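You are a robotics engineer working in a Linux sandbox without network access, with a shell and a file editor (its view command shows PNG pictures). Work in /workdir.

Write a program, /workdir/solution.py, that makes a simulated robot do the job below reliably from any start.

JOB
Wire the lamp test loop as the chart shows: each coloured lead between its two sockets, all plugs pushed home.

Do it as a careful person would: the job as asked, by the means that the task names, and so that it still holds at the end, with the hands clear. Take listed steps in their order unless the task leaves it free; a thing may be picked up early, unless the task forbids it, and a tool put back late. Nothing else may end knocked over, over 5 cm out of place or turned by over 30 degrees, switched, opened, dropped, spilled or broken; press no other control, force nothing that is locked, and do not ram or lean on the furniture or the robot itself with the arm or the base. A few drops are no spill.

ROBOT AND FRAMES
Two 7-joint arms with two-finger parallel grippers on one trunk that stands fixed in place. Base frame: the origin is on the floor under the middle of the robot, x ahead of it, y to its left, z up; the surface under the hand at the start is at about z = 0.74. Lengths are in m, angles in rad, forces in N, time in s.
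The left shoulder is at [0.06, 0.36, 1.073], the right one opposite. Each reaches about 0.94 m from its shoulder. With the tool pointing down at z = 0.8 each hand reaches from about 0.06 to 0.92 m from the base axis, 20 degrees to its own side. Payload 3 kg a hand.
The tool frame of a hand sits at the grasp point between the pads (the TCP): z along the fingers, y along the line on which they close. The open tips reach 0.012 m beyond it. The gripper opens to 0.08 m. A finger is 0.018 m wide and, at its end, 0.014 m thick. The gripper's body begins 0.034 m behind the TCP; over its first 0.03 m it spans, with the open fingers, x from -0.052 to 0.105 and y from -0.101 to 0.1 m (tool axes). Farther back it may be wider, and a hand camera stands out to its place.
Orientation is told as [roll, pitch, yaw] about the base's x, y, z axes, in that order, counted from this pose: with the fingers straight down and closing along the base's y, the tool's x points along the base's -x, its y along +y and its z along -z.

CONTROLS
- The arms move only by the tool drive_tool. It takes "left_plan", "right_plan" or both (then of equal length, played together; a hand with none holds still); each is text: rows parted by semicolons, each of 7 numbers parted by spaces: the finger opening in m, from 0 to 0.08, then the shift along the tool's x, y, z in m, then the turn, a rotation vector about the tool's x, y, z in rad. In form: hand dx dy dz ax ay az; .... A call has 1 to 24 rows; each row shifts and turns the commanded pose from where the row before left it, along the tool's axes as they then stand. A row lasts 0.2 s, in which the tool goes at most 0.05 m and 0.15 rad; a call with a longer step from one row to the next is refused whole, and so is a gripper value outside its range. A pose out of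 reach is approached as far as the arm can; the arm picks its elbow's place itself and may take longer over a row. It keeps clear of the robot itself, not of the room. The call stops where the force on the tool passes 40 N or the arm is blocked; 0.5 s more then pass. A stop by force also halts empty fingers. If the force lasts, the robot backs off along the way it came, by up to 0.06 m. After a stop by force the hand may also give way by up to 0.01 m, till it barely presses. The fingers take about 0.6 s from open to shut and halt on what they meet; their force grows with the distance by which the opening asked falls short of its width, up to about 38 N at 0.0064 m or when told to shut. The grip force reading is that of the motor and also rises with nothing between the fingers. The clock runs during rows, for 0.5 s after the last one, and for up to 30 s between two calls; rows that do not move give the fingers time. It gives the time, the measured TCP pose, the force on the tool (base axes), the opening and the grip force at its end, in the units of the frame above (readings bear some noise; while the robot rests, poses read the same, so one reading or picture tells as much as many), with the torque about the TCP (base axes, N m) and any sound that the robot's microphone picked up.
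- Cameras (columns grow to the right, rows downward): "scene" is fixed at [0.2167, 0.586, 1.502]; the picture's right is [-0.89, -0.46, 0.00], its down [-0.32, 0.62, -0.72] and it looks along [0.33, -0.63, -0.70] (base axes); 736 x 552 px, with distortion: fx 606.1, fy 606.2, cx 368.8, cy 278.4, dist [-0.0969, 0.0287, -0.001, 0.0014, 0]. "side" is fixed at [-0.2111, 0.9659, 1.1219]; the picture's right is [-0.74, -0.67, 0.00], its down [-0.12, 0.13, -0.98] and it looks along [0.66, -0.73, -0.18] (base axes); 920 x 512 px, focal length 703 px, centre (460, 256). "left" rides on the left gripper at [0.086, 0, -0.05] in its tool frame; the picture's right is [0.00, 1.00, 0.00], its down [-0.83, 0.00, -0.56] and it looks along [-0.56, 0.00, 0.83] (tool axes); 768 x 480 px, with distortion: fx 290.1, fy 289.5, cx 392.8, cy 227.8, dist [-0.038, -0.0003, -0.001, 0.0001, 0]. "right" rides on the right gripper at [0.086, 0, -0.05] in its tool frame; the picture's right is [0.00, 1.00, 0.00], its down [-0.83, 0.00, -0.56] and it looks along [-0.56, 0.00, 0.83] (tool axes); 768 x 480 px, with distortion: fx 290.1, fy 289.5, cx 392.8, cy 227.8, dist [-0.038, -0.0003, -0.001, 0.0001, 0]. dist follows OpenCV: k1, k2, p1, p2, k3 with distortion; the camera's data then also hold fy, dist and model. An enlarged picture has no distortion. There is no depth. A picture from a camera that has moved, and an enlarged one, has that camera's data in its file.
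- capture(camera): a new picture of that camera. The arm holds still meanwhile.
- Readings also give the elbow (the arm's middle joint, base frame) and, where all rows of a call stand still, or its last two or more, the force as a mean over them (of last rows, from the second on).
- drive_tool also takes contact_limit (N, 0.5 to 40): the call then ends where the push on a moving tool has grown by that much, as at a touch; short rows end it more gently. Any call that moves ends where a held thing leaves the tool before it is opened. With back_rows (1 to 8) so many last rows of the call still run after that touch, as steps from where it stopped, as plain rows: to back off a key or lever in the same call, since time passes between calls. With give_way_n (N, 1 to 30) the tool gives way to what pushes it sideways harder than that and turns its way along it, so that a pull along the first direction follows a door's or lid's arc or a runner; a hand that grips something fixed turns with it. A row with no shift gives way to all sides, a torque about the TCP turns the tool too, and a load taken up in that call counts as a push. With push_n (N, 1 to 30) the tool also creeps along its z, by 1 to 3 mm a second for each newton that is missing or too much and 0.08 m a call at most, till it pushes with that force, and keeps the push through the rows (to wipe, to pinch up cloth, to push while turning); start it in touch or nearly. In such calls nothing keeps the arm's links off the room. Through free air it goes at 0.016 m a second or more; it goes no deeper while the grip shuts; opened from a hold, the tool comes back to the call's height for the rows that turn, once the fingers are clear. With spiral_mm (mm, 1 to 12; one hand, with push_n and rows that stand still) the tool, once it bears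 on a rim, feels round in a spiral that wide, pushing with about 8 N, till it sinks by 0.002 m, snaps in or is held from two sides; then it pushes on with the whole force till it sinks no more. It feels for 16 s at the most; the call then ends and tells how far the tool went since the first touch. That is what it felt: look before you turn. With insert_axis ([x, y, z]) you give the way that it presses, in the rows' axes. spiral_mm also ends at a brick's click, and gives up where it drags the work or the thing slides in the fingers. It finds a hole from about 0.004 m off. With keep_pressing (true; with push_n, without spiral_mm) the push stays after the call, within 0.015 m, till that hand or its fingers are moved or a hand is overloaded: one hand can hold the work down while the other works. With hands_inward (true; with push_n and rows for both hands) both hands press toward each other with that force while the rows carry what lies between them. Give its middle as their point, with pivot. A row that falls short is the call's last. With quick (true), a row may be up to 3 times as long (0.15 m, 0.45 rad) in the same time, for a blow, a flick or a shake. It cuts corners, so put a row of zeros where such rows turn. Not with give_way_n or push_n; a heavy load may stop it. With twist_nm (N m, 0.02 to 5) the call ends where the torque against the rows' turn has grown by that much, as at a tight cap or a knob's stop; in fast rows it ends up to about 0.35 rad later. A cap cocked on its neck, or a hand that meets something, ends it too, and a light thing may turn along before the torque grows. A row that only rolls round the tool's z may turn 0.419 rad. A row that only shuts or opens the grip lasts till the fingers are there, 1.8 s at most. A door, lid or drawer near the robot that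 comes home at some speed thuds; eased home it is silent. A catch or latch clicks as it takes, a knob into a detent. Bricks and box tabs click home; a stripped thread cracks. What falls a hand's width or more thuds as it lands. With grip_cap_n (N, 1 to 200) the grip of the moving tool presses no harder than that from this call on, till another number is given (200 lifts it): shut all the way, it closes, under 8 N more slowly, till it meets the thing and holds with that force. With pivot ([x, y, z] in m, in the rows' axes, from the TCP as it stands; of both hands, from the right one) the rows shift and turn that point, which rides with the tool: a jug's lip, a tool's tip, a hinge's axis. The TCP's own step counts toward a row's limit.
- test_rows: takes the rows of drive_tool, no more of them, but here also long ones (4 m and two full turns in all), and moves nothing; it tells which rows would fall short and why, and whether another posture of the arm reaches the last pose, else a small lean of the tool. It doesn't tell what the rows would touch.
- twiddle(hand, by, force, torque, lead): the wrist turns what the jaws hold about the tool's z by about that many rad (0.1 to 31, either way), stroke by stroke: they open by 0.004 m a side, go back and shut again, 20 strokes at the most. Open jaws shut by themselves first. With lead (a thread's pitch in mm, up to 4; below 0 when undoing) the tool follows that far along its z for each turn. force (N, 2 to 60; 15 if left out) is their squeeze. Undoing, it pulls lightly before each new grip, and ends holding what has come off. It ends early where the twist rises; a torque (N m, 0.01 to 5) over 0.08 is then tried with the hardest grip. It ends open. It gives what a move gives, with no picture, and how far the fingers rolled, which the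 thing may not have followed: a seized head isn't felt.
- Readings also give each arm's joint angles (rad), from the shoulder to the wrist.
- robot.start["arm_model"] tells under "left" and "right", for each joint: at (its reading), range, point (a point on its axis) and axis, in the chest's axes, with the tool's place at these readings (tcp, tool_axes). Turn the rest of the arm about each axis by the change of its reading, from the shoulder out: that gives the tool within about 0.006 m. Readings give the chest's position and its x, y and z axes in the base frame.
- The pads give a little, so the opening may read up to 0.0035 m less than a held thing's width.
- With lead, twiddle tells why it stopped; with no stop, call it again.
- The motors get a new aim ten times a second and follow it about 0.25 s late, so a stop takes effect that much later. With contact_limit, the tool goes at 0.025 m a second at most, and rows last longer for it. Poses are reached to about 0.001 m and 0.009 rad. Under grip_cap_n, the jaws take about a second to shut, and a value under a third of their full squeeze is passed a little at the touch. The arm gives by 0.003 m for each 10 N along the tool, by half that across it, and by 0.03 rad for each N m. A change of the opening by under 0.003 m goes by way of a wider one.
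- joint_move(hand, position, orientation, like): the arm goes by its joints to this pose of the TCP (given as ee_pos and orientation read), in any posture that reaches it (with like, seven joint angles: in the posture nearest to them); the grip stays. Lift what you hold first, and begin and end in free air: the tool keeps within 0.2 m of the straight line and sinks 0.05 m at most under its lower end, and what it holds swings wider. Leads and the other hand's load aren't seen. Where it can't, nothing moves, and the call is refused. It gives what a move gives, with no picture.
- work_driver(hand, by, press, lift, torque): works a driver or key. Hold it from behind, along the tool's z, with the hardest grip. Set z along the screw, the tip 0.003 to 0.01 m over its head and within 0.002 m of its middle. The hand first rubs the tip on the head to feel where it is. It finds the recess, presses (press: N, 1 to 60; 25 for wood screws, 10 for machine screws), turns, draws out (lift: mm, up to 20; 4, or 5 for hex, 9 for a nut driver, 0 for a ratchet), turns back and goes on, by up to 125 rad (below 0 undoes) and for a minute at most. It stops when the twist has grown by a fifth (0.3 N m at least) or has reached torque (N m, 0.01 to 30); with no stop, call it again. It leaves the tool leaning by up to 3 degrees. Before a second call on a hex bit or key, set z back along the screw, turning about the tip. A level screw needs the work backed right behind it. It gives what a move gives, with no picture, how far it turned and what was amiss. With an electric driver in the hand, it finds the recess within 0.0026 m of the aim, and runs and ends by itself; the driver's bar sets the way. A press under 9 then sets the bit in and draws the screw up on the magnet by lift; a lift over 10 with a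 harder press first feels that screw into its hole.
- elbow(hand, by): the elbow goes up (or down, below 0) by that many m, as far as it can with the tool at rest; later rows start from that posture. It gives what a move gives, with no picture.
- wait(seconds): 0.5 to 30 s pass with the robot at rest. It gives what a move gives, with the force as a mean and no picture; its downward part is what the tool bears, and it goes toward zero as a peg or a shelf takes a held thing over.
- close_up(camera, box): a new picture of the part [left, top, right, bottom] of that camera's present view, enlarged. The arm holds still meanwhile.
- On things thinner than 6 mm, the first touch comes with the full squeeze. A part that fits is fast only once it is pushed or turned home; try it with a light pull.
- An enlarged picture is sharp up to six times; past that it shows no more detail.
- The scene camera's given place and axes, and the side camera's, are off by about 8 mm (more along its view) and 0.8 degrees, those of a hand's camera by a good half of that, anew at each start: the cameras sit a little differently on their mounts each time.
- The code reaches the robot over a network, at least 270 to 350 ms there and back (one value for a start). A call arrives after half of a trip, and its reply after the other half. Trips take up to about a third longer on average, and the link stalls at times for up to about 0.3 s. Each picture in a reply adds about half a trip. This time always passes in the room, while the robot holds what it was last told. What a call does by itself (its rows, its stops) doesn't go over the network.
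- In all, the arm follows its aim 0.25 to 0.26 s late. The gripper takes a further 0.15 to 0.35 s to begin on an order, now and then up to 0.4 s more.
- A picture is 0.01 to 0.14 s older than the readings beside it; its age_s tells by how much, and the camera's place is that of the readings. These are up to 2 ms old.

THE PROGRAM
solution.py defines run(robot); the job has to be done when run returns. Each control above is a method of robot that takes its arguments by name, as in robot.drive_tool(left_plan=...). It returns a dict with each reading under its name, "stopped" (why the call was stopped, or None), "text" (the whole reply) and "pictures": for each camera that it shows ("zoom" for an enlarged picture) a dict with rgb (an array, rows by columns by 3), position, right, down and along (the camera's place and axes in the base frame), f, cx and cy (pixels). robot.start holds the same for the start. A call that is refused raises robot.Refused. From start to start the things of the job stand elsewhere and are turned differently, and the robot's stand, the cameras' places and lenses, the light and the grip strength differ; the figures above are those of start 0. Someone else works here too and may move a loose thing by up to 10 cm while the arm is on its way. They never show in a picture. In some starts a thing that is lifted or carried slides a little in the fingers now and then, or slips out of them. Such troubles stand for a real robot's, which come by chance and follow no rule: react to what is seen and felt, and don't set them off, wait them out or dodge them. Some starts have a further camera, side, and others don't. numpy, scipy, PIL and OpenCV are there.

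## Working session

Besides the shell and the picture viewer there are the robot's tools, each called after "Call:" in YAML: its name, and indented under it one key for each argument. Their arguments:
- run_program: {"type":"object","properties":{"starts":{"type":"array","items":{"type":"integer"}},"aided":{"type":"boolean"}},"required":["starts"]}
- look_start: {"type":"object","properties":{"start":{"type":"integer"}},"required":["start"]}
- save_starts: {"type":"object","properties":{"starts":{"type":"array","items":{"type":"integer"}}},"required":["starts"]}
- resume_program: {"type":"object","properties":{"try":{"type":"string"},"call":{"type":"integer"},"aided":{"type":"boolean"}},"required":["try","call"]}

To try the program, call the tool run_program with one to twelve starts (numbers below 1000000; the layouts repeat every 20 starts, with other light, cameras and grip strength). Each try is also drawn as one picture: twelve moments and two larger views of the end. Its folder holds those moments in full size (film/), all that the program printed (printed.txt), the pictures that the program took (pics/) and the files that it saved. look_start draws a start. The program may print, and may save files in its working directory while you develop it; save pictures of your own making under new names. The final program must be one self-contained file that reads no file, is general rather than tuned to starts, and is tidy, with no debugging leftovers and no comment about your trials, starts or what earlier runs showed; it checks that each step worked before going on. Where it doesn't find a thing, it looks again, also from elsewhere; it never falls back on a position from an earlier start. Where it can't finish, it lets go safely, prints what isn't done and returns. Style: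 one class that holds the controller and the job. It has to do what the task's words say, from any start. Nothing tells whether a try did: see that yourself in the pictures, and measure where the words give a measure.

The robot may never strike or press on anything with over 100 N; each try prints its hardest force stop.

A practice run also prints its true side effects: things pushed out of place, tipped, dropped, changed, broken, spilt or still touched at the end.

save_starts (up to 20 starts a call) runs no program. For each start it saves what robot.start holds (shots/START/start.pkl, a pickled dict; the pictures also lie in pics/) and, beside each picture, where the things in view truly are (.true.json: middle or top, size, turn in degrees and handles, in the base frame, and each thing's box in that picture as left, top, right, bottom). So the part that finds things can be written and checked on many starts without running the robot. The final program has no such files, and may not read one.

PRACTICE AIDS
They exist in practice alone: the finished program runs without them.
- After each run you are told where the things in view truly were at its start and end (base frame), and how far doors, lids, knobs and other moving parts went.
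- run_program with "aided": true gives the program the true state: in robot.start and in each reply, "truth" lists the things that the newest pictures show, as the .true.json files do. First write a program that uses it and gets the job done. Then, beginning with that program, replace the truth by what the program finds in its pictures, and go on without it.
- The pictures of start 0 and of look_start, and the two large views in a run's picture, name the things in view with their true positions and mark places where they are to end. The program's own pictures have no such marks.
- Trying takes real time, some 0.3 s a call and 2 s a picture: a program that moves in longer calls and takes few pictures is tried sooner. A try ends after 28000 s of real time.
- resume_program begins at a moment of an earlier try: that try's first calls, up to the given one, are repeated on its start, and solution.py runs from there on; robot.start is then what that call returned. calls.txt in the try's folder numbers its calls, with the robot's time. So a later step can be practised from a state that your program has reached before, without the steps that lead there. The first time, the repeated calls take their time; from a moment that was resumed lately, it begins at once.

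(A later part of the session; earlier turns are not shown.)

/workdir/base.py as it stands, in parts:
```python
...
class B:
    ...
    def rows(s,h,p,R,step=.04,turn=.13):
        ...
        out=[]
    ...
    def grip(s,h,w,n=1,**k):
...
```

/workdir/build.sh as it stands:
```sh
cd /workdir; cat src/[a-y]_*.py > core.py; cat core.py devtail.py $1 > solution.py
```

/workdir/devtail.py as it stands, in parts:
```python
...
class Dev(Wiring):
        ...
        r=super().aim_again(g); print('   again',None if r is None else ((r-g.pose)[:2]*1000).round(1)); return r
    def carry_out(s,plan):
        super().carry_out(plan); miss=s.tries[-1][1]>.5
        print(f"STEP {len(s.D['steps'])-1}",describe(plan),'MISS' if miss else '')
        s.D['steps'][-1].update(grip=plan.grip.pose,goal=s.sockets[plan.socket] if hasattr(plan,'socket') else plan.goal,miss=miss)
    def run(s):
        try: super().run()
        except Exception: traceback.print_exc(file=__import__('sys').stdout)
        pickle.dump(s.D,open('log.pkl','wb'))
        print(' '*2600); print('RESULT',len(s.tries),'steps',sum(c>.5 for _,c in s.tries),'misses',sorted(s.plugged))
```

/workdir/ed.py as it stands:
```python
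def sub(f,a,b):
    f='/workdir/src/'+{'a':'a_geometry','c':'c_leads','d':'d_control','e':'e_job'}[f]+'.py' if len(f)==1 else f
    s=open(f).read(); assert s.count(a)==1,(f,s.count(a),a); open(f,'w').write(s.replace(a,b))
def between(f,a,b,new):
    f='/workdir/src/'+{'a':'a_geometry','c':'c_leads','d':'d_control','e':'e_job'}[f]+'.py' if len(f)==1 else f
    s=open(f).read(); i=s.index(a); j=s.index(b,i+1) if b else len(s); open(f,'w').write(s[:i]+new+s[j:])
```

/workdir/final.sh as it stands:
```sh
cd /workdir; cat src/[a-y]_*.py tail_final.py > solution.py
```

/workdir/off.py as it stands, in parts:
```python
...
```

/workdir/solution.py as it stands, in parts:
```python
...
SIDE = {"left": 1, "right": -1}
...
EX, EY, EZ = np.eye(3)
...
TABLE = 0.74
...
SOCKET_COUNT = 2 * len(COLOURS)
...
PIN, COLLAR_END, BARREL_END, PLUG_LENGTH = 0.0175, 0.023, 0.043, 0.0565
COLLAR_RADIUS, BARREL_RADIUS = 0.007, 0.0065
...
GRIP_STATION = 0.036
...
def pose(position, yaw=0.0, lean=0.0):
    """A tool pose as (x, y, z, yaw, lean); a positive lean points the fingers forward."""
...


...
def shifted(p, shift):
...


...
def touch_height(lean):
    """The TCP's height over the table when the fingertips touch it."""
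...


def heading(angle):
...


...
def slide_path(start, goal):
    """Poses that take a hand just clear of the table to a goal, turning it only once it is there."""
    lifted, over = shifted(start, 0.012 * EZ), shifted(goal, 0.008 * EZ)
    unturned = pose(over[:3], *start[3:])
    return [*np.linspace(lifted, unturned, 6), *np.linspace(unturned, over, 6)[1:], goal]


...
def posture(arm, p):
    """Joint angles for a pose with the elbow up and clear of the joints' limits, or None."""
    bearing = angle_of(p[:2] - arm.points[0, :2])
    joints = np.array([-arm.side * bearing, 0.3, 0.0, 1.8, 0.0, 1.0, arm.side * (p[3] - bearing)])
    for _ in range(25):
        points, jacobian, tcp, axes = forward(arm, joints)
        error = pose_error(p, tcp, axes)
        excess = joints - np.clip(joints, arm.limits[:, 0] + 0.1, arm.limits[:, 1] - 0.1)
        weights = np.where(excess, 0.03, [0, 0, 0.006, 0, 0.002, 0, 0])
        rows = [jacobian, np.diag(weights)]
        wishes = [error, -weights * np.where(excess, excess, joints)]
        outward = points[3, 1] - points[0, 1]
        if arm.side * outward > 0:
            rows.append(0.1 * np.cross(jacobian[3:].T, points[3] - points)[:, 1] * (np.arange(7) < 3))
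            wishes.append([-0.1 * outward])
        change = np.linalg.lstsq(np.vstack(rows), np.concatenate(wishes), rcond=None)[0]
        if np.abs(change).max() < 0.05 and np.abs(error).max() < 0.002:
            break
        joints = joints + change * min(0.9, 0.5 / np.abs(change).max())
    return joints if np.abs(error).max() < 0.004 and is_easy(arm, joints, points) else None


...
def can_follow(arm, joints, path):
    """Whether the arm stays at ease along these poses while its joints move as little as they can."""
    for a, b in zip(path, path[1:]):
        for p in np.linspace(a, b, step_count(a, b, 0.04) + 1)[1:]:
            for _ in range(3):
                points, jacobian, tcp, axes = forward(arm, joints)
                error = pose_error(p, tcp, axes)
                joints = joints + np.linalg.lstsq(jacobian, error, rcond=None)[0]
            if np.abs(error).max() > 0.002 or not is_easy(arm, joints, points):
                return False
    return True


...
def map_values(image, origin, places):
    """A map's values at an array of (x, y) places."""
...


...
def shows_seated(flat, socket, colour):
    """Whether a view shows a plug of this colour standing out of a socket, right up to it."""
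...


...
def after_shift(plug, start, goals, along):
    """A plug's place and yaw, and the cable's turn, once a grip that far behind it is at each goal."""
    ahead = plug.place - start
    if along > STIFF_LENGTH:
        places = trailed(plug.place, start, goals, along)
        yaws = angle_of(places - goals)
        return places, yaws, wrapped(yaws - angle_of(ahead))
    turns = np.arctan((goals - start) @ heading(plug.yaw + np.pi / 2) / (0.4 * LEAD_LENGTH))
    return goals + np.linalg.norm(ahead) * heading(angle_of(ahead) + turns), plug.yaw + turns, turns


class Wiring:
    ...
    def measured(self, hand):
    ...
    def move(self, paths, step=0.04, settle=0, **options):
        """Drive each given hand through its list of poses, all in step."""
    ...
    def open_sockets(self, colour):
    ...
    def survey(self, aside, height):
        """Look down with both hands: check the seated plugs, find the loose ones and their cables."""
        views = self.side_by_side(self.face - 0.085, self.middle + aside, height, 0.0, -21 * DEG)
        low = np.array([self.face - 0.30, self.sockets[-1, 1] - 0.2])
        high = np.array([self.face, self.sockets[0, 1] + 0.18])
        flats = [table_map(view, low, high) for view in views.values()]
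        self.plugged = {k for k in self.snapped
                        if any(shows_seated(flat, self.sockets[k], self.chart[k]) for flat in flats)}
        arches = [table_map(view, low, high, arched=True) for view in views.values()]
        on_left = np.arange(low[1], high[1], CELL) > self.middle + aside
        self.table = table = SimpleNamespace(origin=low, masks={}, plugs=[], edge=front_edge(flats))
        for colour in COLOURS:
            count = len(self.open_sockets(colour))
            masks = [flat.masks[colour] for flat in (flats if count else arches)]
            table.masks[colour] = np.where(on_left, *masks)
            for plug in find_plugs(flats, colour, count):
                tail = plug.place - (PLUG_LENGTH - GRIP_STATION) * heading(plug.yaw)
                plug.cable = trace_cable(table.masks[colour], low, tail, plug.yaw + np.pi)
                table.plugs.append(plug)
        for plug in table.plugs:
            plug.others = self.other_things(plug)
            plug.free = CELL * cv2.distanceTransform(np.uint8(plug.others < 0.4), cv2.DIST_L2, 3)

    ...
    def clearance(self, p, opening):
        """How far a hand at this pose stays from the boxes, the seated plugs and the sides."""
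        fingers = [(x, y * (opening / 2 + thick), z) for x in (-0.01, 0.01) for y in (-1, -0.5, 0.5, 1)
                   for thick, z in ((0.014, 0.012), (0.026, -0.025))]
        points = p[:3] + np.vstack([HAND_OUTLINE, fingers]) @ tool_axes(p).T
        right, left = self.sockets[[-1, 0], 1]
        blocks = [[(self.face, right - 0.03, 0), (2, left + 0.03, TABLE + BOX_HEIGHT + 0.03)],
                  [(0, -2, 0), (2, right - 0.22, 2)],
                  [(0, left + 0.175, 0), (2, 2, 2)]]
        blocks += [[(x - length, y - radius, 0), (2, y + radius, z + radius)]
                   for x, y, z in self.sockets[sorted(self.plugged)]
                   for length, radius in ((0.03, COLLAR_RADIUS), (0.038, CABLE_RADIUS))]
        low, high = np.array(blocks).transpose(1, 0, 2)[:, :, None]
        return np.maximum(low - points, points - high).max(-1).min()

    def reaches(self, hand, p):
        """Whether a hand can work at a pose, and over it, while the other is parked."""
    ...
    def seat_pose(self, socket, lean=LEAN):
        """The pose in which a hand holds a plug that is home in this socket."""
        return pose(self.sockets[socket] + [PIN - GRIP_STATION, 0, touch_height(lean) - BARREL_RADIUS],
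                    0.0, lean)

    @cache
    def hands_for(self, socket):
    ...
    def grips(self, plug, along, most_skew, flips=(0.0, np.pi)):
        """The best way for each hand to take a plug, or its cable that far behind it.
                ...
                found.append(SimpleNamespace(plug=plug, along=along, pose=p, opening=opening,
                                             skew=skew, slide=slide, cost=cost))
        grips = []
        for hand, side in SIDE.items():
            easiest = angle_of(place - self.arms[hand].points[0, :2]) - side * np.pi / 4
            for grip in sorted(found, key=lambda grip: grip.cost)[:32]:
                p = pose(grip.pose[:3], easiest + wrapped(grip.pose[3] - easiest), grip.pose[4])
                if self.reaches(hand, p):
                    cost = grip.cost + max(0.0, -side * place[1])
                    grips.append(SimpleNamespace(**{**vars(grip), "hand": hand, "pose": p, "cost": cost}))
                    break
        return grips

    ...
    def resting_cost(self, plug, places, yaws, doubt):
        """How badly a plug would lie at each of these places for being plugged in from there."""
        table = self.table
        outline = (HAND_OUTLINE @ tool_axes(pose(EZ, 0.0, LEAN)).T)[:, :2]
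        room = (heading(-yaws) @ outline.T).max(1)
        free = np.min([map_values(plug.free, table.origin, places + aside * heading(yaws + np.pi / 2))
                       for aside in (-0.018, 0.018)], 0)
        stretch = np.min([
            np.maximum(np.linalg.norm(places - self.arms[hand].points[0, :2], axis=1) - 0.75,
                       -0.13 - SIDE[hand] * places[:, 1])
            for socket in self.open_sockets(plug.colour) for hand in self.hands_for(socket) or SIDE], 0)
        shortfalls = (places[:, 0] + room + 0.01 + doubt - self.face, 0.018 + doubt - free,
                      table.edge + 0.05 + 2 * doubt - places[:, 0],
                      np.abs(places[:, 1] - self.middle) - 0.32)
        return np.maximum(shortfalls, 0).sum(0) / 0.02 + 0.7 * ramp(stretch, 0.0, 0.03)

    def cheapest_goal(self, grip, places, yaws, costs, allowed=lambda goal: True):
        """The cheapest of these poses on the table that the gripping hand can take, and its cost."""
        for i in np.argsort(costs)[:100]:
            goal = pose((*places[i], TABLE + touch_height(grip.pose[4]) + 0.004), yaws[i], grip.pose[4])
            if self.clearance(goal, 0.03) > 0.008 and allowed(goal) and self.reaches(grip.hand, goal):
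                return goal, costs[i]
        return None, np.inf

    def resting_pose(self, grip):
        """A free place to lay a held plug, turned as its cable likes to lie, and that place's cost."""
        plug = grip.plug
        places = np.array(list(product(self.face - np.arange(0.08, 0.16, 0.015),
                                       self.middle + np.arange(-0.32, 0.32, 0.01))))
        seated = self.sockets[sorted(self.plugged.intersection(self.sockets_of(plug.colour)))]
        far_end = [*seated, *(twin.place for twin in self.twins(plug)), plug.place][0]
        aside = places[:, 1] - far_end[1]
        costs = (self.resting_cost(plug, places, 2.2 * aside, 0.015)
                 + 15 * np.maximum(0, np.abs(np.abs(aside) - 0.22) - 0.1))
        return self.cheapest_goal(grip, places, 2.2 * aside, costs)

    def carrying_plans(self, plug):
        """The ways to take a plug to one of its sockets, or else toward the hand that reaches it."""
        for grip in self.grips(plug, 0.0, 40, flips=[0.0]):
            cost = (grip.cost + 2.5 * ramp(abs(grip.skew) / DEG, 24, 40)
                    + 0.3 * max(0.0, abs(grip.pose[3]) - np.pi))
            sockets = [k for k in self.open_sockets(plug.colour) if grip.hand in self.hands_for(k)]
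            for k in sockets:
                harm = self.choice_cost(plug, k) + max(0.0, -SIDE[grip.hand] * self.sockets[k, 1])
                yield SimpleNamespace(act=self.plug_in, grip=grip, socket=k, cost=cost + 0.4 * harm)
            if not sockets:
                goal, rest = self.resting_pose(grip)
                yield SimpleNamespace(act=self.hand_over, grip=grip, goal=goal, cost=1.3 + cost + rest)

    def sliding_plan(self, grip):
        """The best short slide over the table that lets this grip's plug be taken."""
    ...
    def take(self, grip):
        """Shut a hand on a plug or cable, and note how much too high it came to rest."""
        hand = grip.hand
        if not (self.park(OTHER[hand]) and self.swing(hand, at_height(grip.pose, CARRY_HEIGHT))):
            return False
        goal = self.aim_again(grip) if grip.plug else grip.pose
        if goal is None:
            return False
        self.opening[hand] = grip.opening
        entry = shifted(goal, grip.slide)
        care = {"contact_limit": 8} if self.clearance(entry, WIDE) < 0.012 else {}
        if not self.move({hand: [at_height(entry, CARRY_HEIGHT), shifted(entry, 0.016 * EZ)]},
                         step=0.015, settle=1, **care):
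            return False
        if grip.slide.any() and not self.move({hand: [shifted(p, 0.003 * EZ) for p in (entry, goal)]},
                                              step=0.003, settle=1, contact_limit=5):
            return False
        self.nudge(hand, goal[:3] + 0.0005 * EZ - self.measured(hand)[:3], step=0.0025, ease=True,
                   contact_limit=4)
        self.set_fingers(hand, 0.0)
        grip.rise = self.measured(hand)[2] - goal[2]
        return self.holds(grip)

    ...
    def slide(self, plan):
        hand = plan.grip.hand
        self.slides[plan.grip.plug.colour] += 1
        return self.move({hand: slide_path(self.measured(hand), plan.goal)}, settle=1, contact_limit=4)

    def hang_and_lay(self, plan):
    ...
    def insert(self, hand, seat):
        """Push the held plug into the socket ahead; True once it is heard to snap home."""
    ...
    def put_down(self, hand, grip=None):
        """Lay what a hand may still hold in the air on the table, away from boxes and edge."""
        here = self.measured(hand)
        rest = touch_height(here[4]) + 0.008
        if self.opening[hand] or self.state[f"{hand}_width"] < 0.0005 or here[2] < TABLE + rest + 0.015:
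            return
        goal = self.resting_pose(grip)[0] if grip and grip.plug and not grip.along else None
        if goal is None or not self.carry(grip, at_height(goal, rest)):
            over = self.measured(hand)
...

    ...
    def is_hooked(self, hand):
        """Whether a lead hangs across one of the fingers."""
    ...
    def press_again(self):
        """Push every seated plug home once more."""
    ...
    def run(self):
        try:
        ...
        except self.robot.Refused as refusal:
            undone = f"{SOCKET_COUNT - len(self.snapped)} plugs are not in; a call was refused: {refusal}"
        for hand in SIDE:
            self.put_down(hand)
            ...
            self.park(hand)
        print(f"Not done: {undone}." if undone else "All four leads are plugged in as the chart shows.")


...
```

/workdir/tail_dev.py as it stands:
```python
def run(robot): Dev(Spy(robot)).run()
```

```bash
cd /workdir && cat > tmp/p2.py <<'E'
import sys; sys.path.insert(0,'/workdir')
from ed import *
sub('a','"""Poses that take a hand just clear of the table to a goal, turning it only once it is there."""','"""Poses that take a hand to a goal just clear of the table, and turn it only there."""')
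sub('a','''            rows.append(0.1 * np.cross(jacobian[3:].T, points[3] - points)[:, 1] * (np.arange(7) < 3))
''','''            elbow_rates = np.cross(jacobian[3:].T, points[3] - points)[:, 1] * (np.arange(7) < 3)
            rows.append(0.1 * elbow_rates)
''')
sub('a','"""Whether the arm stays at ease along these poses while its joints move as little as they can."""','"""Whether the arm stays at ease along these poses, moving its joints as little as it can."""')
sub('c','''"""A plug's place and yaw, and the cable's turn, once a grip that far behind it is at each goal."""''','''"""A plug's place and yaw, and its cable's turn, with a grip that far behind at each goal."""''')
sub('e','"""Look down with both hands: check the seated plugs, find the loose ones and their cables."""','"""Look down with both hands: check the seated plugs, find loose ones and their cables."""')
sub('e','''        self.plugged = {k for k in self.snapped
                        if any(shows_seated(flat, self.sockets[k], self.chart[k]) for flat in flats)}
''','''        self.plugged = {k for k in self.snapped for flat in flats
                        if shows_seated(flat, self.sockets[k], self.chart[k])}
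''')
sub('e','''        fingers = [(x, y * (opening / 2 + thick), z) for x in (-0.01, 0.01) for y in (-1, -0.5, 0.5, 1)
''','''        fingers = [(x, y * (opening / 2 + thick), z)
                   for x in (-0.01, 0.01) for y in (-1, -0.5, 0.5, 1)
''')
sub('e','''        return pose(self.sockets[socket] + [PIN - GRIP_STATION, 0, touch_height(lean) - BARREL_RADIUS],
                    0.0, lean)
''','''        offset = [PIN - GRIP_STATION, 0, touch_height(lean) - BARREL_RADIUS]
        return pose(self.sockets[socket] + offset, 0.0, lean)
''')
sub('e','''                    cost = grip.cost + max(0.0, -side * place[1])
                    grips.append(SimpleNamespace(**{**vars(grip), "hand": hand, "pose": p, "cost": cost}))
''','''                    cost = grip.cost + max(0.0, -side * place[1])
                    grips.append(SimpleNamespace(**dict(vars(grip), hand=hand, pose=p, cost=cost)))
''')
sub('e','''        free = np.min([map_values(plug.free, table.origin, places + aside * heading(yaws + np.pi / 2))
                       for aside in (-0.018, 0.018)], 0)
        stretch = np.min([
            np.maximum(np.linalg.norm(places - self.arms[hand].points[0, :2], axis=1) - 0.75,
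                       -0.13 - SIDE[hand] * places[:, 1])
            for socket in self.open_sockets(plug.colour) for hand in self.hands_for(socket) or SIDE], 0)
''','''        aside = 0.018 * heading(yaws + np.pi / 2)
        free = map_values(plug.free, table.origin, [places - aside, places + aside]).min(0)
        hands = {hand for k in self.open_sockets(plug.colour) for hand in self.hands_for(k)}
        stretch = np.min([
            np.maximum(np.linalg.norm(places - self.arms[hand].points[0, :2], axis=1) - 0.75,
                       -0.13 - SIDE[hand] * places[:, 1]) for hand in hands or SIDE], 0)
''')
between('e','        """The cheapest of these poses on the table','        return None, np.inf','''        """The cheapest of these poses that the gripping hand can take, and its cost."""
        lean = grip.pose[4]
        for i in np.argsort(costs)[:100]:
            p = pose((*places[i], TABLE + touch_height(lean) + 0.004), yaws[i], lean)
            if self.clearance(p, 0.03) > 0.008 and allowed(p) and self.reaches(grip.hand, p):
                return p, costs[i]
''')
sub('e','''"""A free place to lay a held plug, turned as its cable likes to lie, and that place's cost."""''','''"""A free place to lay a held plug, turned as its cable likes to lie, and the cost."""''')
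sub('e','"""The ways to take a plug to one of its sockets, or else toward the hand that reaches it."""','"""The ways to take a plug to one of its sockets, or toward the hand that reaches it."""')
sub('e','''                yield SimpleNamespace(act=self.hand_over, grip=grip, goal=goal, cost=1.3 + cost + rest)
''','''                yield SimpleNamespace(act=self.hand_over, grip=grip, goal=goal,
                                      cost=1.3 + cost + rest)
''')
sub('e','''        if grip.slide.any() and not self.move({hand: [shifted(p, 0.003 * EZ) for p in (entry, goal)]},
                                              step=0.003, settle=1, contact_limit=5):
''','''        way_in = {hand: [shifted(p, 0.003 * EZ) for p in (entry, goal)]}
        if grip.slide.any() and not self.move(way_in, step=0.003, settle=1, contact_limit=5):
''')
sub('e','''        return self.move({hand: slide_path(self.measured(hand), plan.goal)}, settle=1, contact_limit=4)
''','''        path = slide_path(self.measured(hand), plan.goal)
        return self.move({hand: path}, settle=1, contact_limit=4)
''')
sub('e','''        if self.opening[hand] or self.state[f"{hand}_width"] < 0.0005 or here[2] < TABLE + rest + 0.015:
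''','''        empty = self.opening[hand] or self.state[f"{hand}_width"] < 0.0005
        if empty or here[2] < TABLE + rest + 0.015:
''')
sub('e','''            undone = f"{SOCKET_COUNT - len(self.snapped)} plugs are not in; a call was refused: {refusal}"
''','''            count = SOCKET_COUNT - len(self.snapped)
            undone = f"{count} plugs are not in, as a call was refused: {refusal}"
''')
sub('e','"All four leads are plugged in as the chart shows."','"The loop is wired as the chart shows."')
E
python3 tmp/p2.py; awk 'length>100{print FILENAME":"FNR": "$0}' src/*.py
python3 - <<'E'
from ed import *
sub('devtail.py',"    def carry_out(s,plan):\n","    def is_hooked(s,h):\n        r=super().is_hooked(h)\n        if r: print('HOOKED')\n        return r\n    def press_again(s): print('PRESS'); super().press_again()\n    def carry_out(s,plan):\n")
sub('devtail.py',"print('RESULT',len(s.tries),","print('RESULT',sum(st['grip'] is not None for st in s.D['steps']),")
E
bash build.sh tail_dev.py; python3 off.py 17/57 9 10 17/58 3 16/44 12 2>&1 | sed 's/ l=15//; s/ en=0.00//; s/ en=-0.00//'; cat why.py
```

```text
17/57 9 face 0.634 plugs 1 unseen set()
   +0.00 AFRESH right socket 7 top [ 0.566 -0.062  1.29 ] cost=3.51
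   t 0.2
17/57 10 face 0.634 plugs 1 unseen set()
   +0.00 AFRESH right socket 7 top [ 0.566 -0.062  1.29 ] cost=4.11
   t 0.1
17/58 3 face 0.585 plugs 7 unseen set()
   +5.62 red r al=0.065 at [ 0.45  -0.125] yaw=60 sk=0 slide c=1.74/0.04 -> [ 0.392 -0.109] yaw=76
   +0.00 yellow l al=0.035 at [0.45 0.25] yaw=-53 sk=0 slide c=1.78/0.04 -> [0.4   0.164] yaw=-76
   +3.56 green r al=0.000 at [0.441 0.014] yaw=120 sk=0 plug_in c=0.34/0.06 -> socket 5
   +5.38 blue l al=0.200 at [0.468 0.361] yaw=86 sk=-8 hang_and_lay c=2.61/0.21 -> [ 0.445 -0.07 ] yaw=-99
   t 2.2
16/44 12 face 0.635 plugs 1 unseen set()
   +0.00 AFRESH right socket 7 top [ 0.566 -0.082  1.29 ] cost=2.92
   t 1.2
# why.py run : compact step list with reasons
import sys,re,glob
from lib import rundir
ds=[d for a in sys.argv[1:] for d in ([rundir(a)] if '/' in a else sorted(glob.glob(f'runs/{int(a):03d}_*')))]
for d in ds:
    out=[];b=''
    for l in open(d+'/printed.txt'):
        b+=l
        if l.startswith('STEP'):
            w=l.split(); s=w[1]+':'
            if 'AFRESH' in l: s+='R'+w[5]
            else:
                al=float(w[4][3:]); s+=w[2][0]+(re.search(r'socket (\d)',l)[1] if 'socket' in l else ('H' if 'hang' in l else '~')+f'{al*100:.0f}')
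                if re.search(r'en=-?0\.0[1-9]',l): s+='e'
            t=[k for k,p in dict(slip='left the tool',spiral='spiral_mm',moved='again None',pop='pop',thud='thud',F40='passe|force stop|limit of',refused='REFUSED',unseen='UNSEEN',short='short|blocked').items() if re.search(p,b)]
            if 'MISS' in l:
                m=re.search(r"'contact_limit': 4}.*\n(?:.*contact_limit.*\n)*.* w(\S+)",b); t.insert(0,'MISS'+(f' w{float(m[1])*1000:.1f}' if m else ''))
            out.append(s+(f"({','.join(t)})" if t else '')); b=''
    print(d[5:],' '.join(out),'TRACEBACK' if 'Traceback' in b else '')
```

Call:
run_program:
  starts: [60,61,64,69,71,72,73,77,78,79]

```text
start 60: the program ran to its end; ended at 678 s after 286 calls; force stops 0; side effects: none; picture: runs/023_start60/film.png
truly, at the start (base frame, m): red test lead middle [0.531, -0.247, 0.743]; red banana plug middle [0.526, -0.091, 0.746], turned 87.0 degrees; red banana plug middle [0.57, -0.096, 0.746], turned 66.0 degrees; yellow test lead middle [0.455, 0.225, 0.743]; yellow banana plug middle [0.414, 0.075, 0.746], turned 104.0 degrees; yellow banana plug middle [0.457, 0.069, 0.746], turned 83.0 degrees; blue test lead middle [0.557, 0.155, 0.743]; blue banana plug middle [0.55, -0.001, 0.746], turned 96.0 degrees; blue banana plug middle [0.594, 0.004, 0.746], turned 85.0 degrees; green test lead middle [0.397, -0.234, 0.742]; green banana plug middle [0.411, -0.078, 0.746], turned -5.0 degrees; green banana plug middle [0.454, -0.088, 0.746], turned 1.0 degrees; opal round bulb middle [0.63, 0.434, 0.783], turned 90.0 degrees; amber round bulb middle [0.63, 0.506, 0.783], turned 90.0 degrees; brown bulb holder middle [0.49, 0.445, 0.765], turned 90.0 degrees; bulb rack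 middle [0.63, 0.506, 0.753], turned -90.0 degrees
truly, at the end (base frame, m): red test lead middle [0.489, 0.163, 0.756]; red banana plug middle [0.626, 0.094, 0.782], turned 14.0 degrees; red banana plug middle [0.626, 0.242, 0.782], turned 111.0 degrees; yellow test lead middle [0.55, -0.011, 0.755]; yellow banana plug middle [0.626, 0.182, 0.782], turned -163.0 degrees; yellow banana plug middle [0.626, -0.202, 0.782], turned 92.0 degrees; blue test lead middle [0.483, -0.169, 0.757]; blue banana plug middle [0.626, -0.262, 0.782], turned -104.0 degrees; blue banana plug middle [0.626, -0.054, 0.782], turned -97.0 degrees; green test lead middle [0.477, -0.036, 0.758]; green banana plug middle [0.626, 0.034, 0.782], turned 46.0 degrees; green banana plug middle [0.626, -0.114, 0.782], turned 90.0 degrees; brown bulb holder middle [0.49, 0.445, 0.765], turned 90.0 degrees; black bulb holder middle [0.49, 0.515, 0.765], turned 90.0 degrees; opal round bulb middle [0.63, 0.434, 0.783], turned 90.0 degrees; cream bulb holder middle [0.49, 0.585, 0.765], turned 90.0 degrees
                                                                                                                                                                                                                                                                                                                                                                                                                                                                                                                                                                                                                                                                                                                                                                                                                                                                                                                                                                                                                                                                                                                                                                                                                                                                                                                                                       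                                                                                                                                                                                                                                                                                                                                                                                                                                                                                                                                                                                                                                                                                                                                                                                                                                                                                                                                                                                                                                                                                                                                                                                          
RESULT 13 steps 0 misses [0, 1, 2, 3, 4, 5, 6, 7]

start 61: the program ran to its end; ended at 744 s after 313 calls; force stops 1, the hardest at 40 N; side effects: none; picture: runs/023_start61/film.png
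truly, at the start (base frame, m): red test lead middle [0.615, -0.21, 0.743]; red banana plug middle [0.605, -0.054, 0.746], turned 89.0 degrees; red banana plug middle [0.649, -0.058, 0.746], turned 68.0 degrees; yellow test lead middle [0.514, 0.277, 0.743]; yellow banana plug middle [0.491, 0.123, 0.746], turned 111.0 degrees; yellow banana plug middle [0.534, 0.123, 0.746], turned 90.0 degrees; blue test lead middle [0.643, 0.267, 0.743]; blue banana plug middle [0.614, 0.122, 0.746], turned 80.0 degrees; blue banana plug middle [0.657, 0.109, 0.746], turned 81.0 degrees; green test lead middle [0.544, -0.125, 0.743]; green banana plug middle [0.496, 0.023, 0.746], turned 102.0 degrees; green banana plug middle [0.54, 0.03, 0.746], turned 76.0 degrees; opal round bulb middle [0.68, 0.434, 0.783], turned 90.0 degrees; brown bulb holder middle [0.54, 0.445, 0.765], turned 90.0 degrees; amber round bulb middle [0.68, 0.506, 0.783], turned 90.0 degrees; black bulb holder middle [0.54, 0.515, 0.765], turned 90.0 degrees
truly, at the end (base frame, m): red test lead middle [0.527, 0.165, 0.761]; red banana plug middle [0.676, 0.094, 0.782], turned -148.0 degrees; red banana plug middle [0.676, 0.242, 0.782], turned 161.0 degrees; yellow test lead middle [0.607, 0.003, 0.76]; yellow banana plug middle [0.676, -0.202, 0.782], turned -88.0 degrees; yellow banana plug middle [0.676, 0.182, 0.782], turned 90.0 degrees; blue test lead middle [0.554, -0.14, 0.76]; blue banana plug middle [0.676, -0.054, 0.782], turned 116.0 degrees; blue banana plug middle [0.676, -0.262, 0.782], turned 146.0 degrees; green test lead middle [0.539, -0.042, 0.754]; green banana plug middle [0.676, -0.114, 0.782], turned 22.0 degrees; green banana plug middle [0.676, 0.034, 0.782], turned -33.0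 degrees; brown bulb holder middle [0.54, 0.445, 0.765], turned 90.0 degrees; black bulb holder middle [0.54, 0.515, 0.765], turned 90.0 degrees; cream bulb holder middle [0.54, 0.585, 0.765], turned 90.0 degrees; opal round bulb middle [0.68, 0.434, 0.783], turned 90.0 degrees
                                                                                                                                                                                                                                                                                                                                                                                                                                                                                                                                                                                                                                                                                                                                                                                                                                                                                                                                                                                                                                                                                                                                                                                                                                                                                                                                                                                                                                                                                                                                                                                                                                                                                                                                                                                                                                                                                                                                                                                                                                                                                                                                                                                                         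                                                                                                                                                                                                                                                                                                                                        
RESULT 15 steps 0 misses [0, 1, 2, 3, 4, 5, 6, 7]

start 64: the program ran to its end; ended at 700 s after 310 calls; force stops 0; side effects: none; picture: runs/023_start64/film.png
truly, at the start (base frame, m): red test lead middle [0.576, -0.284, 0.743]; red banana plug middle [0.54, -0.139, 0.746], turned 110.0 degrees; red banana plug middle [0.581, -0.126, 0.746], turned 85.0 degrees; yellow test lead middle [0.474, 0.244, 0.744]; yellow banana plug middle [0.404, 0.096, 0.746], turned -25.0 degrees; yellow banana plug middle [0.464, 0.094, 0.746], turned -112.0 degrees; blue test lead middle [0.492, 0.184, 0.743]; blue banana plug middle [0.542, 0.033, 0.746], turned -165.0 degrees; blue banana plug middle [0.582, 0.058, 0.746], turned -161.0 degrees; green test lead middle [0.428, -0.136, 0.743]; green banana plug middle [0.414, 0.019, 0.746], turned 90.0 degrees; green banana plug middle [0.458, 0.017, 0.746], turned 63.0 degrees; opal round bulb middle [0.63, 0.434, 0.783], turned 90.0 degrees; brown bulb holder middle [0.49, 0.445, 0.765], turned 90.0 degrees
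truly, at the end (base frame, m): red test lead middle [0.487, 0.163, 0.76]; red banana plug middle [0.626, 0.094, 0.782], turned -92.0 degrees; red banana plug middle [0.626, 0.242, 0.782], turned 94.0 degrees; yellow test lead middle [0.529, -0.014, 0.763]; yellow banana plug middle [0.626, 0.182, 0.782], turned 104.0 degrees; yellow banana plug middle [0.626, -0.202, 0.782], turned -93.0 degrees; blue test lead middle [0.512, -0.129, 0.758]; blue banana plug middle [0.626, -0.054, 0.782], turned 119.0 degrees; blue banana plug middle [0.626, -0.262, 0.782], turned 90.0 degrees; green test lead middle [0.488, -0.042, 0.756]; green banana plug middle [0.626, -0.114, 0.782], turned 62.0 degrees; green banana plug middle [0.626, 0.034, 0.782], turned 21.0 degrees; brown bulb holder middle [0.49, 0.445, 0.765], turned 90.0 degrees; black bulb holder middle [0.49, 0.515, 0.765], turned 90.0 degrees; opal round bulb middle [0.63, 0.434, 0.783], turned 90.0 degrees; cream bulb holder middle [0.49, 0.585, 0.765], turned 90.0 degrees
                                                                                                                                                                                                                                                                                                                                                                                                                                                                                                                                                                                                                                                                                                                                                                                                                                                                                                                                                                                                                                                                                                                                                                                                                                                                                                                                                                                                            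                                                                                                                                                                                                                                                                                                                                                                                                                                                                                                                                                                                                                                                                                                                                                                                                                                                                                                                                                                                                                                                                                                                                     
RESULT 14 steps 0 misses [0, 1, 2, 3, 4, 5, 6, 7]

start 69: the program ran to its end; ended at 819 s after 326 calls; force stops 0; side effects: none; picture: runs/023_start69/film.png
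truly, at the start (base frame, m): red test lead middle [0.652, -0.213, 0.743]; red banana plug middle [0.657, -0.057, 0.746], turned 83.0 degrees; red banana plug middle [0.701, -0.065, 0.746], turned 62.0 degrees; yellow test lead middle [0.548, 0.233, 0.743]; yellow banana plug middle [0.531, 0.078, 0.746], turned 113.0 degrees; yellow banana plug middle [0.575, 0.079, 0.746], turned 92.0 degrees; blue test lead middle [0.684, 0.175, 0.743]; blue banana plug middle [0.653, 0.022, 0.746], turned 87.0 degrees; blue banana plug middle [0.697, 0.019, 0.746], turned 76.0 degrees; green test lead middle [0.515, -0.296, 0.742]; green banana plug middle [0.549, -0.144, 0.746], turned 24.0 degrees; green banana plug middle [0.59, -0.159, 0.746], turned 18.0 degrees; brown bulb holder middle [0.59, 0.445, 0.765], turned 90.0 degrees; opal round bulb middle [0.73, 0.434, 0.783], turned 90.0 degrees; black bulb holder middle [0.59, 0.515, 0.765], turned 90.0 degrees; amber round bulb middle [0.73, 0.506, 0.783], turned 90.0 degrees
truly, at the end (base frame, m): red test lead middle [0.587, 0.154, 0.759]; red banana plug middle [0.726, 0.094, 0.782], turned 44.0 degrees; red banana plug middle [0.726, 0.242, 0.782], turned -159.0 degrees; yellow test lead middle [0.643, -0.01, 0.759]; yellow banana plug middle [0.726, 0.182, 0.782], turned 137.0 degrees; yellow banana plug middle [0.726, -0.202, 0.782], turned -152.0 degrees; blue test lead middle [0.602, -0.156, 0.766]; blue banana plug middle [0.726, -0.054, 0.782], turned -54.0 degrees; blue banana plug middle [0.726, -0.262, 0.782], turned 75.0 degrees; green test lead middle [0.577, -0.039, 0.758]; green banana plug middle [0.726, 0.034, 0.782], turned 60.0 degrees; green banana plug middle [0.726, -0.114, 0.782], turned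 6.0 degrees; brown bulb holder middle [0.59, 0.445, 0.765], turned 90.0 degrees; black bulb holder middle [0.59, 0.515, 0.765], turned 90.0 degrees; cream bulb holder middle [0.59, 0.585, 0.765], turned 90.0 degrees; opal round bulb middle [0.73, 0.434, 0.783], turned 90.0 degrees
                                                                                                                                                                                                                                                                                                                                                                                                                                                                                                                                                                                                                                                                                                                                                                                                                                                                                                                                                                                                                                                                                                                                                                                                                                                                                                                                                                                                                                                                                                                                                                                                                                                                                                                                                                                                                                                                                                                                                                                                                                                                                                                                                                                                     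                                                                                                                                                                                                                                                                                                                                            
RESULT 15 steps 1 misses [0, 1, 2, 3, 4, 5, 6, 7]

start 71: the program ran to its end; ended at 778 s after 311 calls; force stops 0; side effects: none; picture: runs/023_start71/film.png
truly, at the start (base frame, m): red test lead middle [0.648, -0.249, 0.743]; red banana plug middle [0.628, -0.084, 0.746], turned 92.0 degrees; red banana plug middle [0.67, -0.109, 0.746], turned 88.0 degrees; yellow test lead middle [0.544, 0.261, 0.743]; yellow banana plug middle [0.523, 0.106, 0.746], turned 112.0 degrees; yellow banana plug middle [0.567, 0.107, 0.746], turned 90.0 degrees; blue test lead middle [0.652, 0.19, 0.743]; blue banana plug middle [0.609, 0.04, 0.746], turned 83.0 degrees; blue banana plug middle [0.652, 0.034, 0.746], turned 72.0 degrees; green test lead middle [0.683, -0.321, 0.743]; green banana plug middle [0.645, -0.166, 0.746], turned 160.0 degrees; green banana plug middle [0.692, -0.169, 0.746], turned -174.0 degrees; brown bulb holder middle [0.59, 0.395, 0.765], turned 90.0 degrees; opal round bulb middle [0.73, 0.384, 0.783], turned 90.0 degrees; black bulb holder middle [0.59, 0.465, 0.765], turned 90.0 degrees; amber round bulb middle [0.73, 0.456, 0.783], turned 90.0 degrees
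truly, at the end (base frame, m): red test lead middle [0.588, 0.135, 0.767]; red banana plug middle [0.726, 0.192, 0.782], turned -69.0 degrees; red banana plug middle [0.726, 0.044, 0.782], turned -90.0 degrees; yellow test lead middle [0.649, -0.063, 0.763]; yellow banana plug middle [0.726, 0.132, 0.782], turned 100.0 degrees; yellow banana plug middle [0.726, -0.252, 0.782], turned -107.0 degrees; blue test lead middle [0.598, -0.205, 0.757]; blue banana plug middle [0.726, -0.104, 0.782], turned 105.0 degrees; blue banana plug middle [0.726, -0.312, 0.782], turned -122.0 degrees; green test lead middle [0.589, -0.063, 0.755]; green banana plug middle [0.726, -0.016, 0.782], turned -63.0 degrees; green banana plug middle [0.726, -0.164, 0.782], turned 1.0 degrees; brown bulb holder middle [0.59, 0.395, 0.765], turned 90.0 degrees; black bulb holder middle [0.59, 0.465, 0.765], turned 90.0 degrees; cream bulb holder middle [0.59, 0.535, 0.765], turned 90.0 degrees; opal round bulb middle [0.73, 0.384, 0.783], turned 90.0 degrees
                                                                                                                                                                                                                                                                                                                                                                                                                                                                                                                                                                                                                                                                                                                                                                                                                                                                                                                                                                                                                                                                                                                                                                                                                                                                                                                                                                                                      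                                                                                                                                                                                                                                                                                                                                                                                                                                                                                                                                                                                                                                                                                                                                                                                                                                                                                                                                                                                                                                                                                                                                           
RESULT 14 steps 0 misses [0, 1, 2, 3, 4, 5, 6, 7]

start 72: the program ran to its end; ended at 858 s after 349 calls; force stops 0; side effects: none; picture: runs/023_start72/film.png
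truly, at the start (base frame, m): red test lead middle [0.68, -0.328, 0.743]; red banana plug middle [0.626, -0.182, 0.746], turned 106.0 degrees; red banana plug middle [0.669, -0.172, 0.746], turned 85.0 degrees; yellow test lead middle [0.63, 0.055, 0.745]; yellow banana plug middle [0.634, -0.084, 0.746], turned 118.0 degrees; yellow banana plug middle [0.676, -0.097, 0.746], turned 20.0 degrees; blue test lead middle [0.628, 0.146, 0.743]; blue banana plug middle [0.601, -0.007, 0.746], turned 78.0 degrees; blue banana plug middle [0.645, -0.009, 0.746], turned 36.0 degrees; green test lead middle [0.551, -0.223, 0.743]; green banana plug middle [0.511, -0.072, 0.746], turned 99.0 degrees; green banana plug middle [0.555, -0.067, 0.746], turned 73.0 degrees; brown bulb holder middle [0.59, 0.395, 0.765], turned 90.0 degrees; opal round bulb middle [0.73, 0.384, 0.783], turned 90.0 degrees; black bulb holder middle [0.59, 0.465, 0.765], turned 90.0 degrees; amber round bulb middle [0.73, 0.456, 0.783], turned 90.0 degrees
truly, at the end (base frame, m): red test lead middle [0.642, 0.041, 0.783]; red banana plug middle [0.726, 0.044, 0.782], turned 10.0 degrees; red banana plug middle [0.726, 0.192, 0.782], turned 90.0 degrees; yellow test lead middle [0.655, -0.06, 0.776]; yellow banana plug middle [0.726, 0.132, 0.782], turned 85.0 degrees; yellow banana plug middle [0.726, -0.252, 0.782], turned 111.0 degrees; blue test lead middle [0.584, -0.225, 0.756]; blue banana plug middle [0.726, -0.312, 0.782], turned -136.0 degrees; blue banana plug middle [0.726, -0.104, 0.782], turned -156.0 degrees; green test lead middle [0.587, -0.089, 0.756]; green banana plug middle [0.726, -0.164, 0.782], turned 29.0 degrees; green banana plug middle [0.726, -0.016, 0.782],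 turned -22.0 degrees; brown bulb holder middle [0.59, 0.399, 0.765], turned 96.0 degrees; black bulb holder middle [0.59, 0.465, 0.765], turned 90.0 degrees; cream bulb holder middle [0.59, 0.535, 0.765], turned 90.0 degrees; opal round bulb middle [0.73, 0.384, 0.783], turned 90.0 degrees
                                                                                                                                                                                                                                                                                                                                                                                                                                                                                                                                                                                                                                                                                                                                                                                                                                                                                                                                                                                                                                                                                                                                                                                                                                                                                                                                                                                                                                                                                                                                                                                                                                                                                                                                                                                                                                                                                                                                                                                                                                                                                                                                                                                            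                                                                                                                                                                                                                                                                                                                                                     
RESULT 16 steps 0 misses [0, 1, 2, 3, 4, 5, 6, 7]

start 73: the program ran to its end; ended at 1184 s after 503 calls; force stops 0; side effects: none; picture: runs/023_start73/film.png
truly, at the start (base frame, m): red test lead middle [0.448, -0.224, 0.743]; red banana plug middle [0.524, -0.088, 0.746], turned 60.0 degrees; red banana plug middle [0.559, -0.114, 0.746], turned 33.0 degrees; yellow test lead middle [0.404, 0.205, 0.742]; yellow banana plug middle [0.42, 0.049, 0.746], turned 169.0 degrees; yellow banana plug middle [0.463, 0.06, 0.746], turned 166.0 degrees; blue test lead middle [0.589, 0.262, 0.743]; blue banana plug middle [0.56, 0.109, 0.746], turned 88.0 degrees; blue banana plug middle [0.604, 0.107, 0.746], turned 77.0 degrees; green test lead middle [0.484, -0.108, 0.743]; green banana plug middle [0.553, 0.031, 0.746], turned 41.0 degrees; green banana plug middle [0.589, 0.005, 0.746], turned 46.0 degrees; opal round bulb middle [0.63, 0.434, 0.783], turned 90.0 degrees; brown bulb holder middle [0.49, 0.445, 0.765], turned 90.0 degrees; amber round bulb middle [0.63, 0.506, 0.783], turned 90.0 degrees; wiring chart middle [0.869, -0.069, 0.873], turned -91.0 degrees
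truly, at the end (base frame, m): red test lead middle [0.478, 0.171, 0.755]; red banana plug middle [0.626, 0.242, 0.782], turned -20.0 degrees; red banana plug middle [0.626, 0.094, 0.782], turned 48.0 degrees; yellow test lead middle [0.533, -0.007, 0.761]; yellow banana plug middle [0.626, 0.182, 0.782], turned 113.0 degrees; yellow banana plug middle [0.626, -0.202, 0.782], turned 95.0 degrees; blue test lead middle [0.484, -0.141, 0.761]; blue banana plug middle [0.626, -0.054, 0.782], turned 65.0 degrees; blue banana plug middle [0.626, -0.262, 0.782], turned 37.0 degrees; green test lead middle [0.492, -0.04, 0.761]; green banana plug middle [0.626, 0.034, 0.782], turned 67.0 degrees; green banana plug middle [0.626, -0.114, 0.782], turned 90.0 degrees; brown bulb holder middle [0.49, 0.445, 0.765], turned 90.0 degrees; black bulb holder middle [0.49, 0.515, 0.765], turned 90.0 degrees; opal round bulb middle [0.63, 0.434, 0.783], turned 90.0 degrees; cream bulb holder middle [0.49, 0.585, 0.765], turned 90.0 degrees
                                                                                                                                                                                                                                                                                                                                                                                                                                                                                                                                                                                                                                                                                                                                                                                                                                                                                                                                                                                                                                                                                                                                                                                                                                                                                                                                                                                                              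                                                                                                                                                                                                                                                                                                                                                                                                                                                                                                                                                                                                                                                                                                                                                                                                                                                                                                                                                                                                                                                                                                                                   
RESULT 20 steps 1 misses [0, 1, 2, 3, 4, 5, 6, 7]

start 77: the program ran to its end; ended at 596 s after 270 calls; force stops 2, the hardest at 43 N; side effects: none; picture: runs/023_start77/film.png
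truly, at the start (base frame, m): red test lead middle [0.558, -0.303, 0.743]; red banana plug middle [0.549, -0.147, 0.746], turned 89.0 degrees; red banana plug middle [0.592, -0.151, 0.746], turned 67.0 degrees; yellow test lead middle [0.453, 0.156, 0.743]; yellow banana plug middle [0.408, 0.006, 0.746], turned 103.0 degrees; yellow banana plug middle [0.452, -0.001, 0.746], turned 82.0 degrees; blue test lead middle [0.574, 0.094, 0.743]; blue banana plug middle [0.514, -0.043, 0.746], turned 70.0 degrees; blue banana plug middle [0.553, -0.063, 0.746], turned 69.0 degrees; green test lead middle [0.467, -0.373, 0.743]; green banana plug middle [0.453, -0.217, 0.746], turned 90.0 degrees; green banana plug middle [0.497, -0.22, 0.746], turned 63.0 degrees; opal round bulb middle [0.63, 0.384, 0.783], turned 90.0 degrees; amber round bulb middle [0.63, 0.456, 0.783], turned 90.0 degrees; brown bulb holder middle [0.49, 0.395, 0.765], turned 90.0 degrees; bulb rack middle [0.63, 0.456, 0.753], turned -90.0 degrees
truly, at the end (base frame, m): red test lead middle [0.495, 0.118, 0.771]; red banana plug middle [0.626, 0.192, 0.782], turned -168.0 degrees; red banana plug middle [0.626, 0.044, 0.782], turned -98.0 degrees; yellow test lead middle [0.562, -0.088, 0.76]; yellow banana plug middle [0.625, 0.132, 0.782], turned -98.0 degrees; yellow banana plug middle [0.626, -0.252, 0.782], turned -97.0 degrees; blue test lead middle [0.574, -0.219, 0.788]; blue banana plug middle [0.626, -0.312, 0.782], turned 90.0 degrees; blue banana plug middle [0.626, -0.104, 0.782], turned 90.0 degrees; green test lead middle [0.481, -0.111, 0.77]; green banana plug middle [0.626, -0.016, 0.782], turned 86.0 degrees; green banana plug middle [0.626, -0.164, 0.782], turned 90.0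 degrees; brown bulb holder middle [0.49, 0.395, 0.765], turned 90.0 degrees; black bulb holder middle [0.49, 0.465, 0.765], turned 90.0 degrees; cream bulb holder middle [0.49, 0.535, 0.765], turned 90.0 degrees; opal round bulb middle [0.63, 0.384, 0.783], turned 90.0 degrees
                                                                                                                                                                                                                                                                                                                                                                                                                                                                                                                                                                                                                                                                                                                                                                                                                                                                                                                                                                                                                                                                                                                                                                                                                                                                                                                                                                                                                                                                                                                                                                                                                                                                                                                                                                                                                                                                                                                                                                                                                                                                                                                                                                                                         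                                                                                                                                                                                                                                                                                                                                        
RESULT 12 steps 2 misses [0, 1, 2, 3, 4, 5, 6, 7]

start 78: the program ran to its end; ended at 852 s after 358 calls; force stops 0; side effects: none; picture: runs/023_start78/film.png
truly, at the start (base frame, m): red test lead middle [0.426, -0.204, 0.743]; red banana plug middle [0.488, -0.06, 0.746], turned 58.0 degrees; red banana plug middle [0.525, -0.083, 0.746], turned 30.0 degrees; yellow test lead middle [0.37, 0.315, 0.743]; yellow banana plug middle [0.396, 0.161, 0.746], turned 142.0 degrees; yellow banana plug middle [0.437, 0.174, 0.746], turned 111.0 degrees; blue test lead middle [0.502, 0.306, 0.743]; blue banana plug middle [0.485, 0.155, 0.746], turned 96.0 degrees; blue banana plug middle [0.528, 0.15, 0.746], turned 88.0 degrees; green test lead middle [0.518, -0.103, 0.744]; green banana plug middle [0.435, 0.025, 0.746], turned 105.0 degrees; green banana plug middle [0.474, 0.047, 0.746], turned 129.0 degrees; opal round bulb middle [0.58, 0.434, 0.783], turned 90.0 degrees; amber round bulb middle [0.58, 0.506, 0.783], turned 90.0 degrees; brown bulb holder middle [0.44, 0.445, 0.765], turned 90.0 degrees; bulb rack middle [0.58, 0.506, 0.753], turned -90.0 degrees
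truly, at the end (base frame, m): red test lead middle [0.488, 0.111, 0.765]; red banana plug middle [0.576, 0.242, 0.782], turned -90.0 degrees; red banana plug middle [0.576, 0.094, 0.782], turned 146.0 degrees; yellow test lead middle [0.469, -0.016, 0.76]; yellow banana plug middle [0.576, 0.182, 0.782], turned -96.0 degrees; yellow banana plug middle [0.576, -0.202, 0.782], turned -102.0 degrees; blue test lead middle [0.463, -0.138, 0.762]; blue banana plug middle [0.576, -0.054, 0.782], turned -83.0 degrees; blue banana plug middle [0.576, -0.262, 0.782], turned 76.0 degrees; green test lead middle [0.515, -0.109, 0.757]; green banana plug middle [0.576, -0.114, 0.782], turned 90.0 degrees; green banana plug middle [0.576, 0.034, 0.782], turned 120.0 degrees; brown bulb holder middle [0.44, 0.445, 0.765], turned 90.0 degrees; opal round bulb middle [0.58, 0.434, 0.783], turned 90.0 degrees; black bulb holder middle [0.44, 0.515, 0.765], turned 90.0 degrees; amber round bulb middle [0.58, 0.506, 0.783], turned 90.0 degrees
                                                                                                                                                                                                                                                                                                                                                                                                                                                                                                                                                                                                                                                                                                                                                                                                                                                                                                                                                                                                                                                                                                                                                                                                                                                                                                                                                                                                          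                                                                                                                                                                                                                                                                                                                                                                                                                                                                                                                                                                                                                                                                                                                                                                                                                                                                                                                                                                                                                                                                                                                                       
RESULT 18 steps 0 misses [0, 1, 2, 3, 4, 5, 6, 7]

start 79: the program ran to its end; ended at 630 s after 266 calls; force stops 0; side effects: none; picture: runs/023_start79/film.png
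truly, at the start (base frame, m): red test lead middle [0.632, -0.228, 0.743]; red banana plug middle [0.623, -0.073, 0.746], turned 89.0 degrees; red banana plug middle [0.667, -0.076, 0.746], turned 67.0 degrees; yellow test lead middle [0.575, 0.209, 0.743]; yellow banana plug middle [0.518, 0.063, 0.746], turned 98.0 degrees; yellow banana plug middle [0.56, 0.053, 0.746], turned 76.0 degrees; blue test lead middle [0.683, 0.308, 0.743]; blue banana plug middle [0.651, 0.167, 0.746], turned 65.0 degrees; blue banana plug middle [0.692, 0.15, 0.746], turned 78.0 degrees; green test lead middle [0.512, -0.262, 0.743]; green banana plug middle [0.515, -0.106, 0.746], turned 82.0 degrees; green banana plug middle [0.558, -0.113, 0.746], turned 55.0 degrees; brown bulb holder middle [0.59, 0.445, 0.765], turned 90.0 degrees; opal round bulb middle [0.73, 0.434, 0.783], turned 90.0 degrees; black bulb holder middle [0.59, 0.515, 0.765], turned 90.0 degrees; amber round bulb middle [0.73, 0.506, 0.783], turned 90.0 degrees
truly, at the end (base frame, m): red test lead middle [0.598, 0.204, 0.761]; red banana plug middle [0.726, 0.242, 0.782], turned -89.0 degrees; red banana plug middle [0.726, 0.094, 0.782], turned 90.0 degrees; yellow test lead middle [0.623, -0.024, 0.762]; yellow banana plug middle [0.726, 0.182, 0.782], turned 118.0 degrees; yellow banana plug middle [0.726, -0.202, 0.782], turned -126.0 degrees; blue test lead middle [0.633, -0.106, 0.767]; blue banana plug middle [0.726, -0.054, 0.782], turned -171.0 degrees; blue banana plug middle [0.726, -0.261, 0.782], turned -85.0 degrees; green test lead middle [0.586, -0.049, 0.758]; green banana plug middle [0.726, 0.034, 0.782], turned -55.0 degrees; green banana plug middle [0.726, -0.114, 0.782], turned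 88.0 degrees; brown bulb holder middle [0.59, 0.445, 0.765], turned 90.0 degrees; black bulb holder middle [0.59, 0.515, 0.765], turned 90.0 degrees; cream bulb holder middle [0.59, 0.585, 0.765], turned 90.0 degrees; opal round bulb middle [0.73, 0.434, 0.783], turned 90.0 degrees
                                                                                                                                                                                                                                                                                                                                                                                                                                                                                                                                                                                                                                                                                                                                                                                                                                                                                                                                                                                                                                                                                                                                                                                                                                                                                                                                                                                                                                                                                                                                                                                                                                                                                                                                                                                                                                                                                                                                                                                                                                                                                                                                                                                                    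                                                                                                                                                                                                                                                                                                                                             
RESULT 11 steps 0 misses [0, 1, 2, 3, 4, 5, 6, 7]
```

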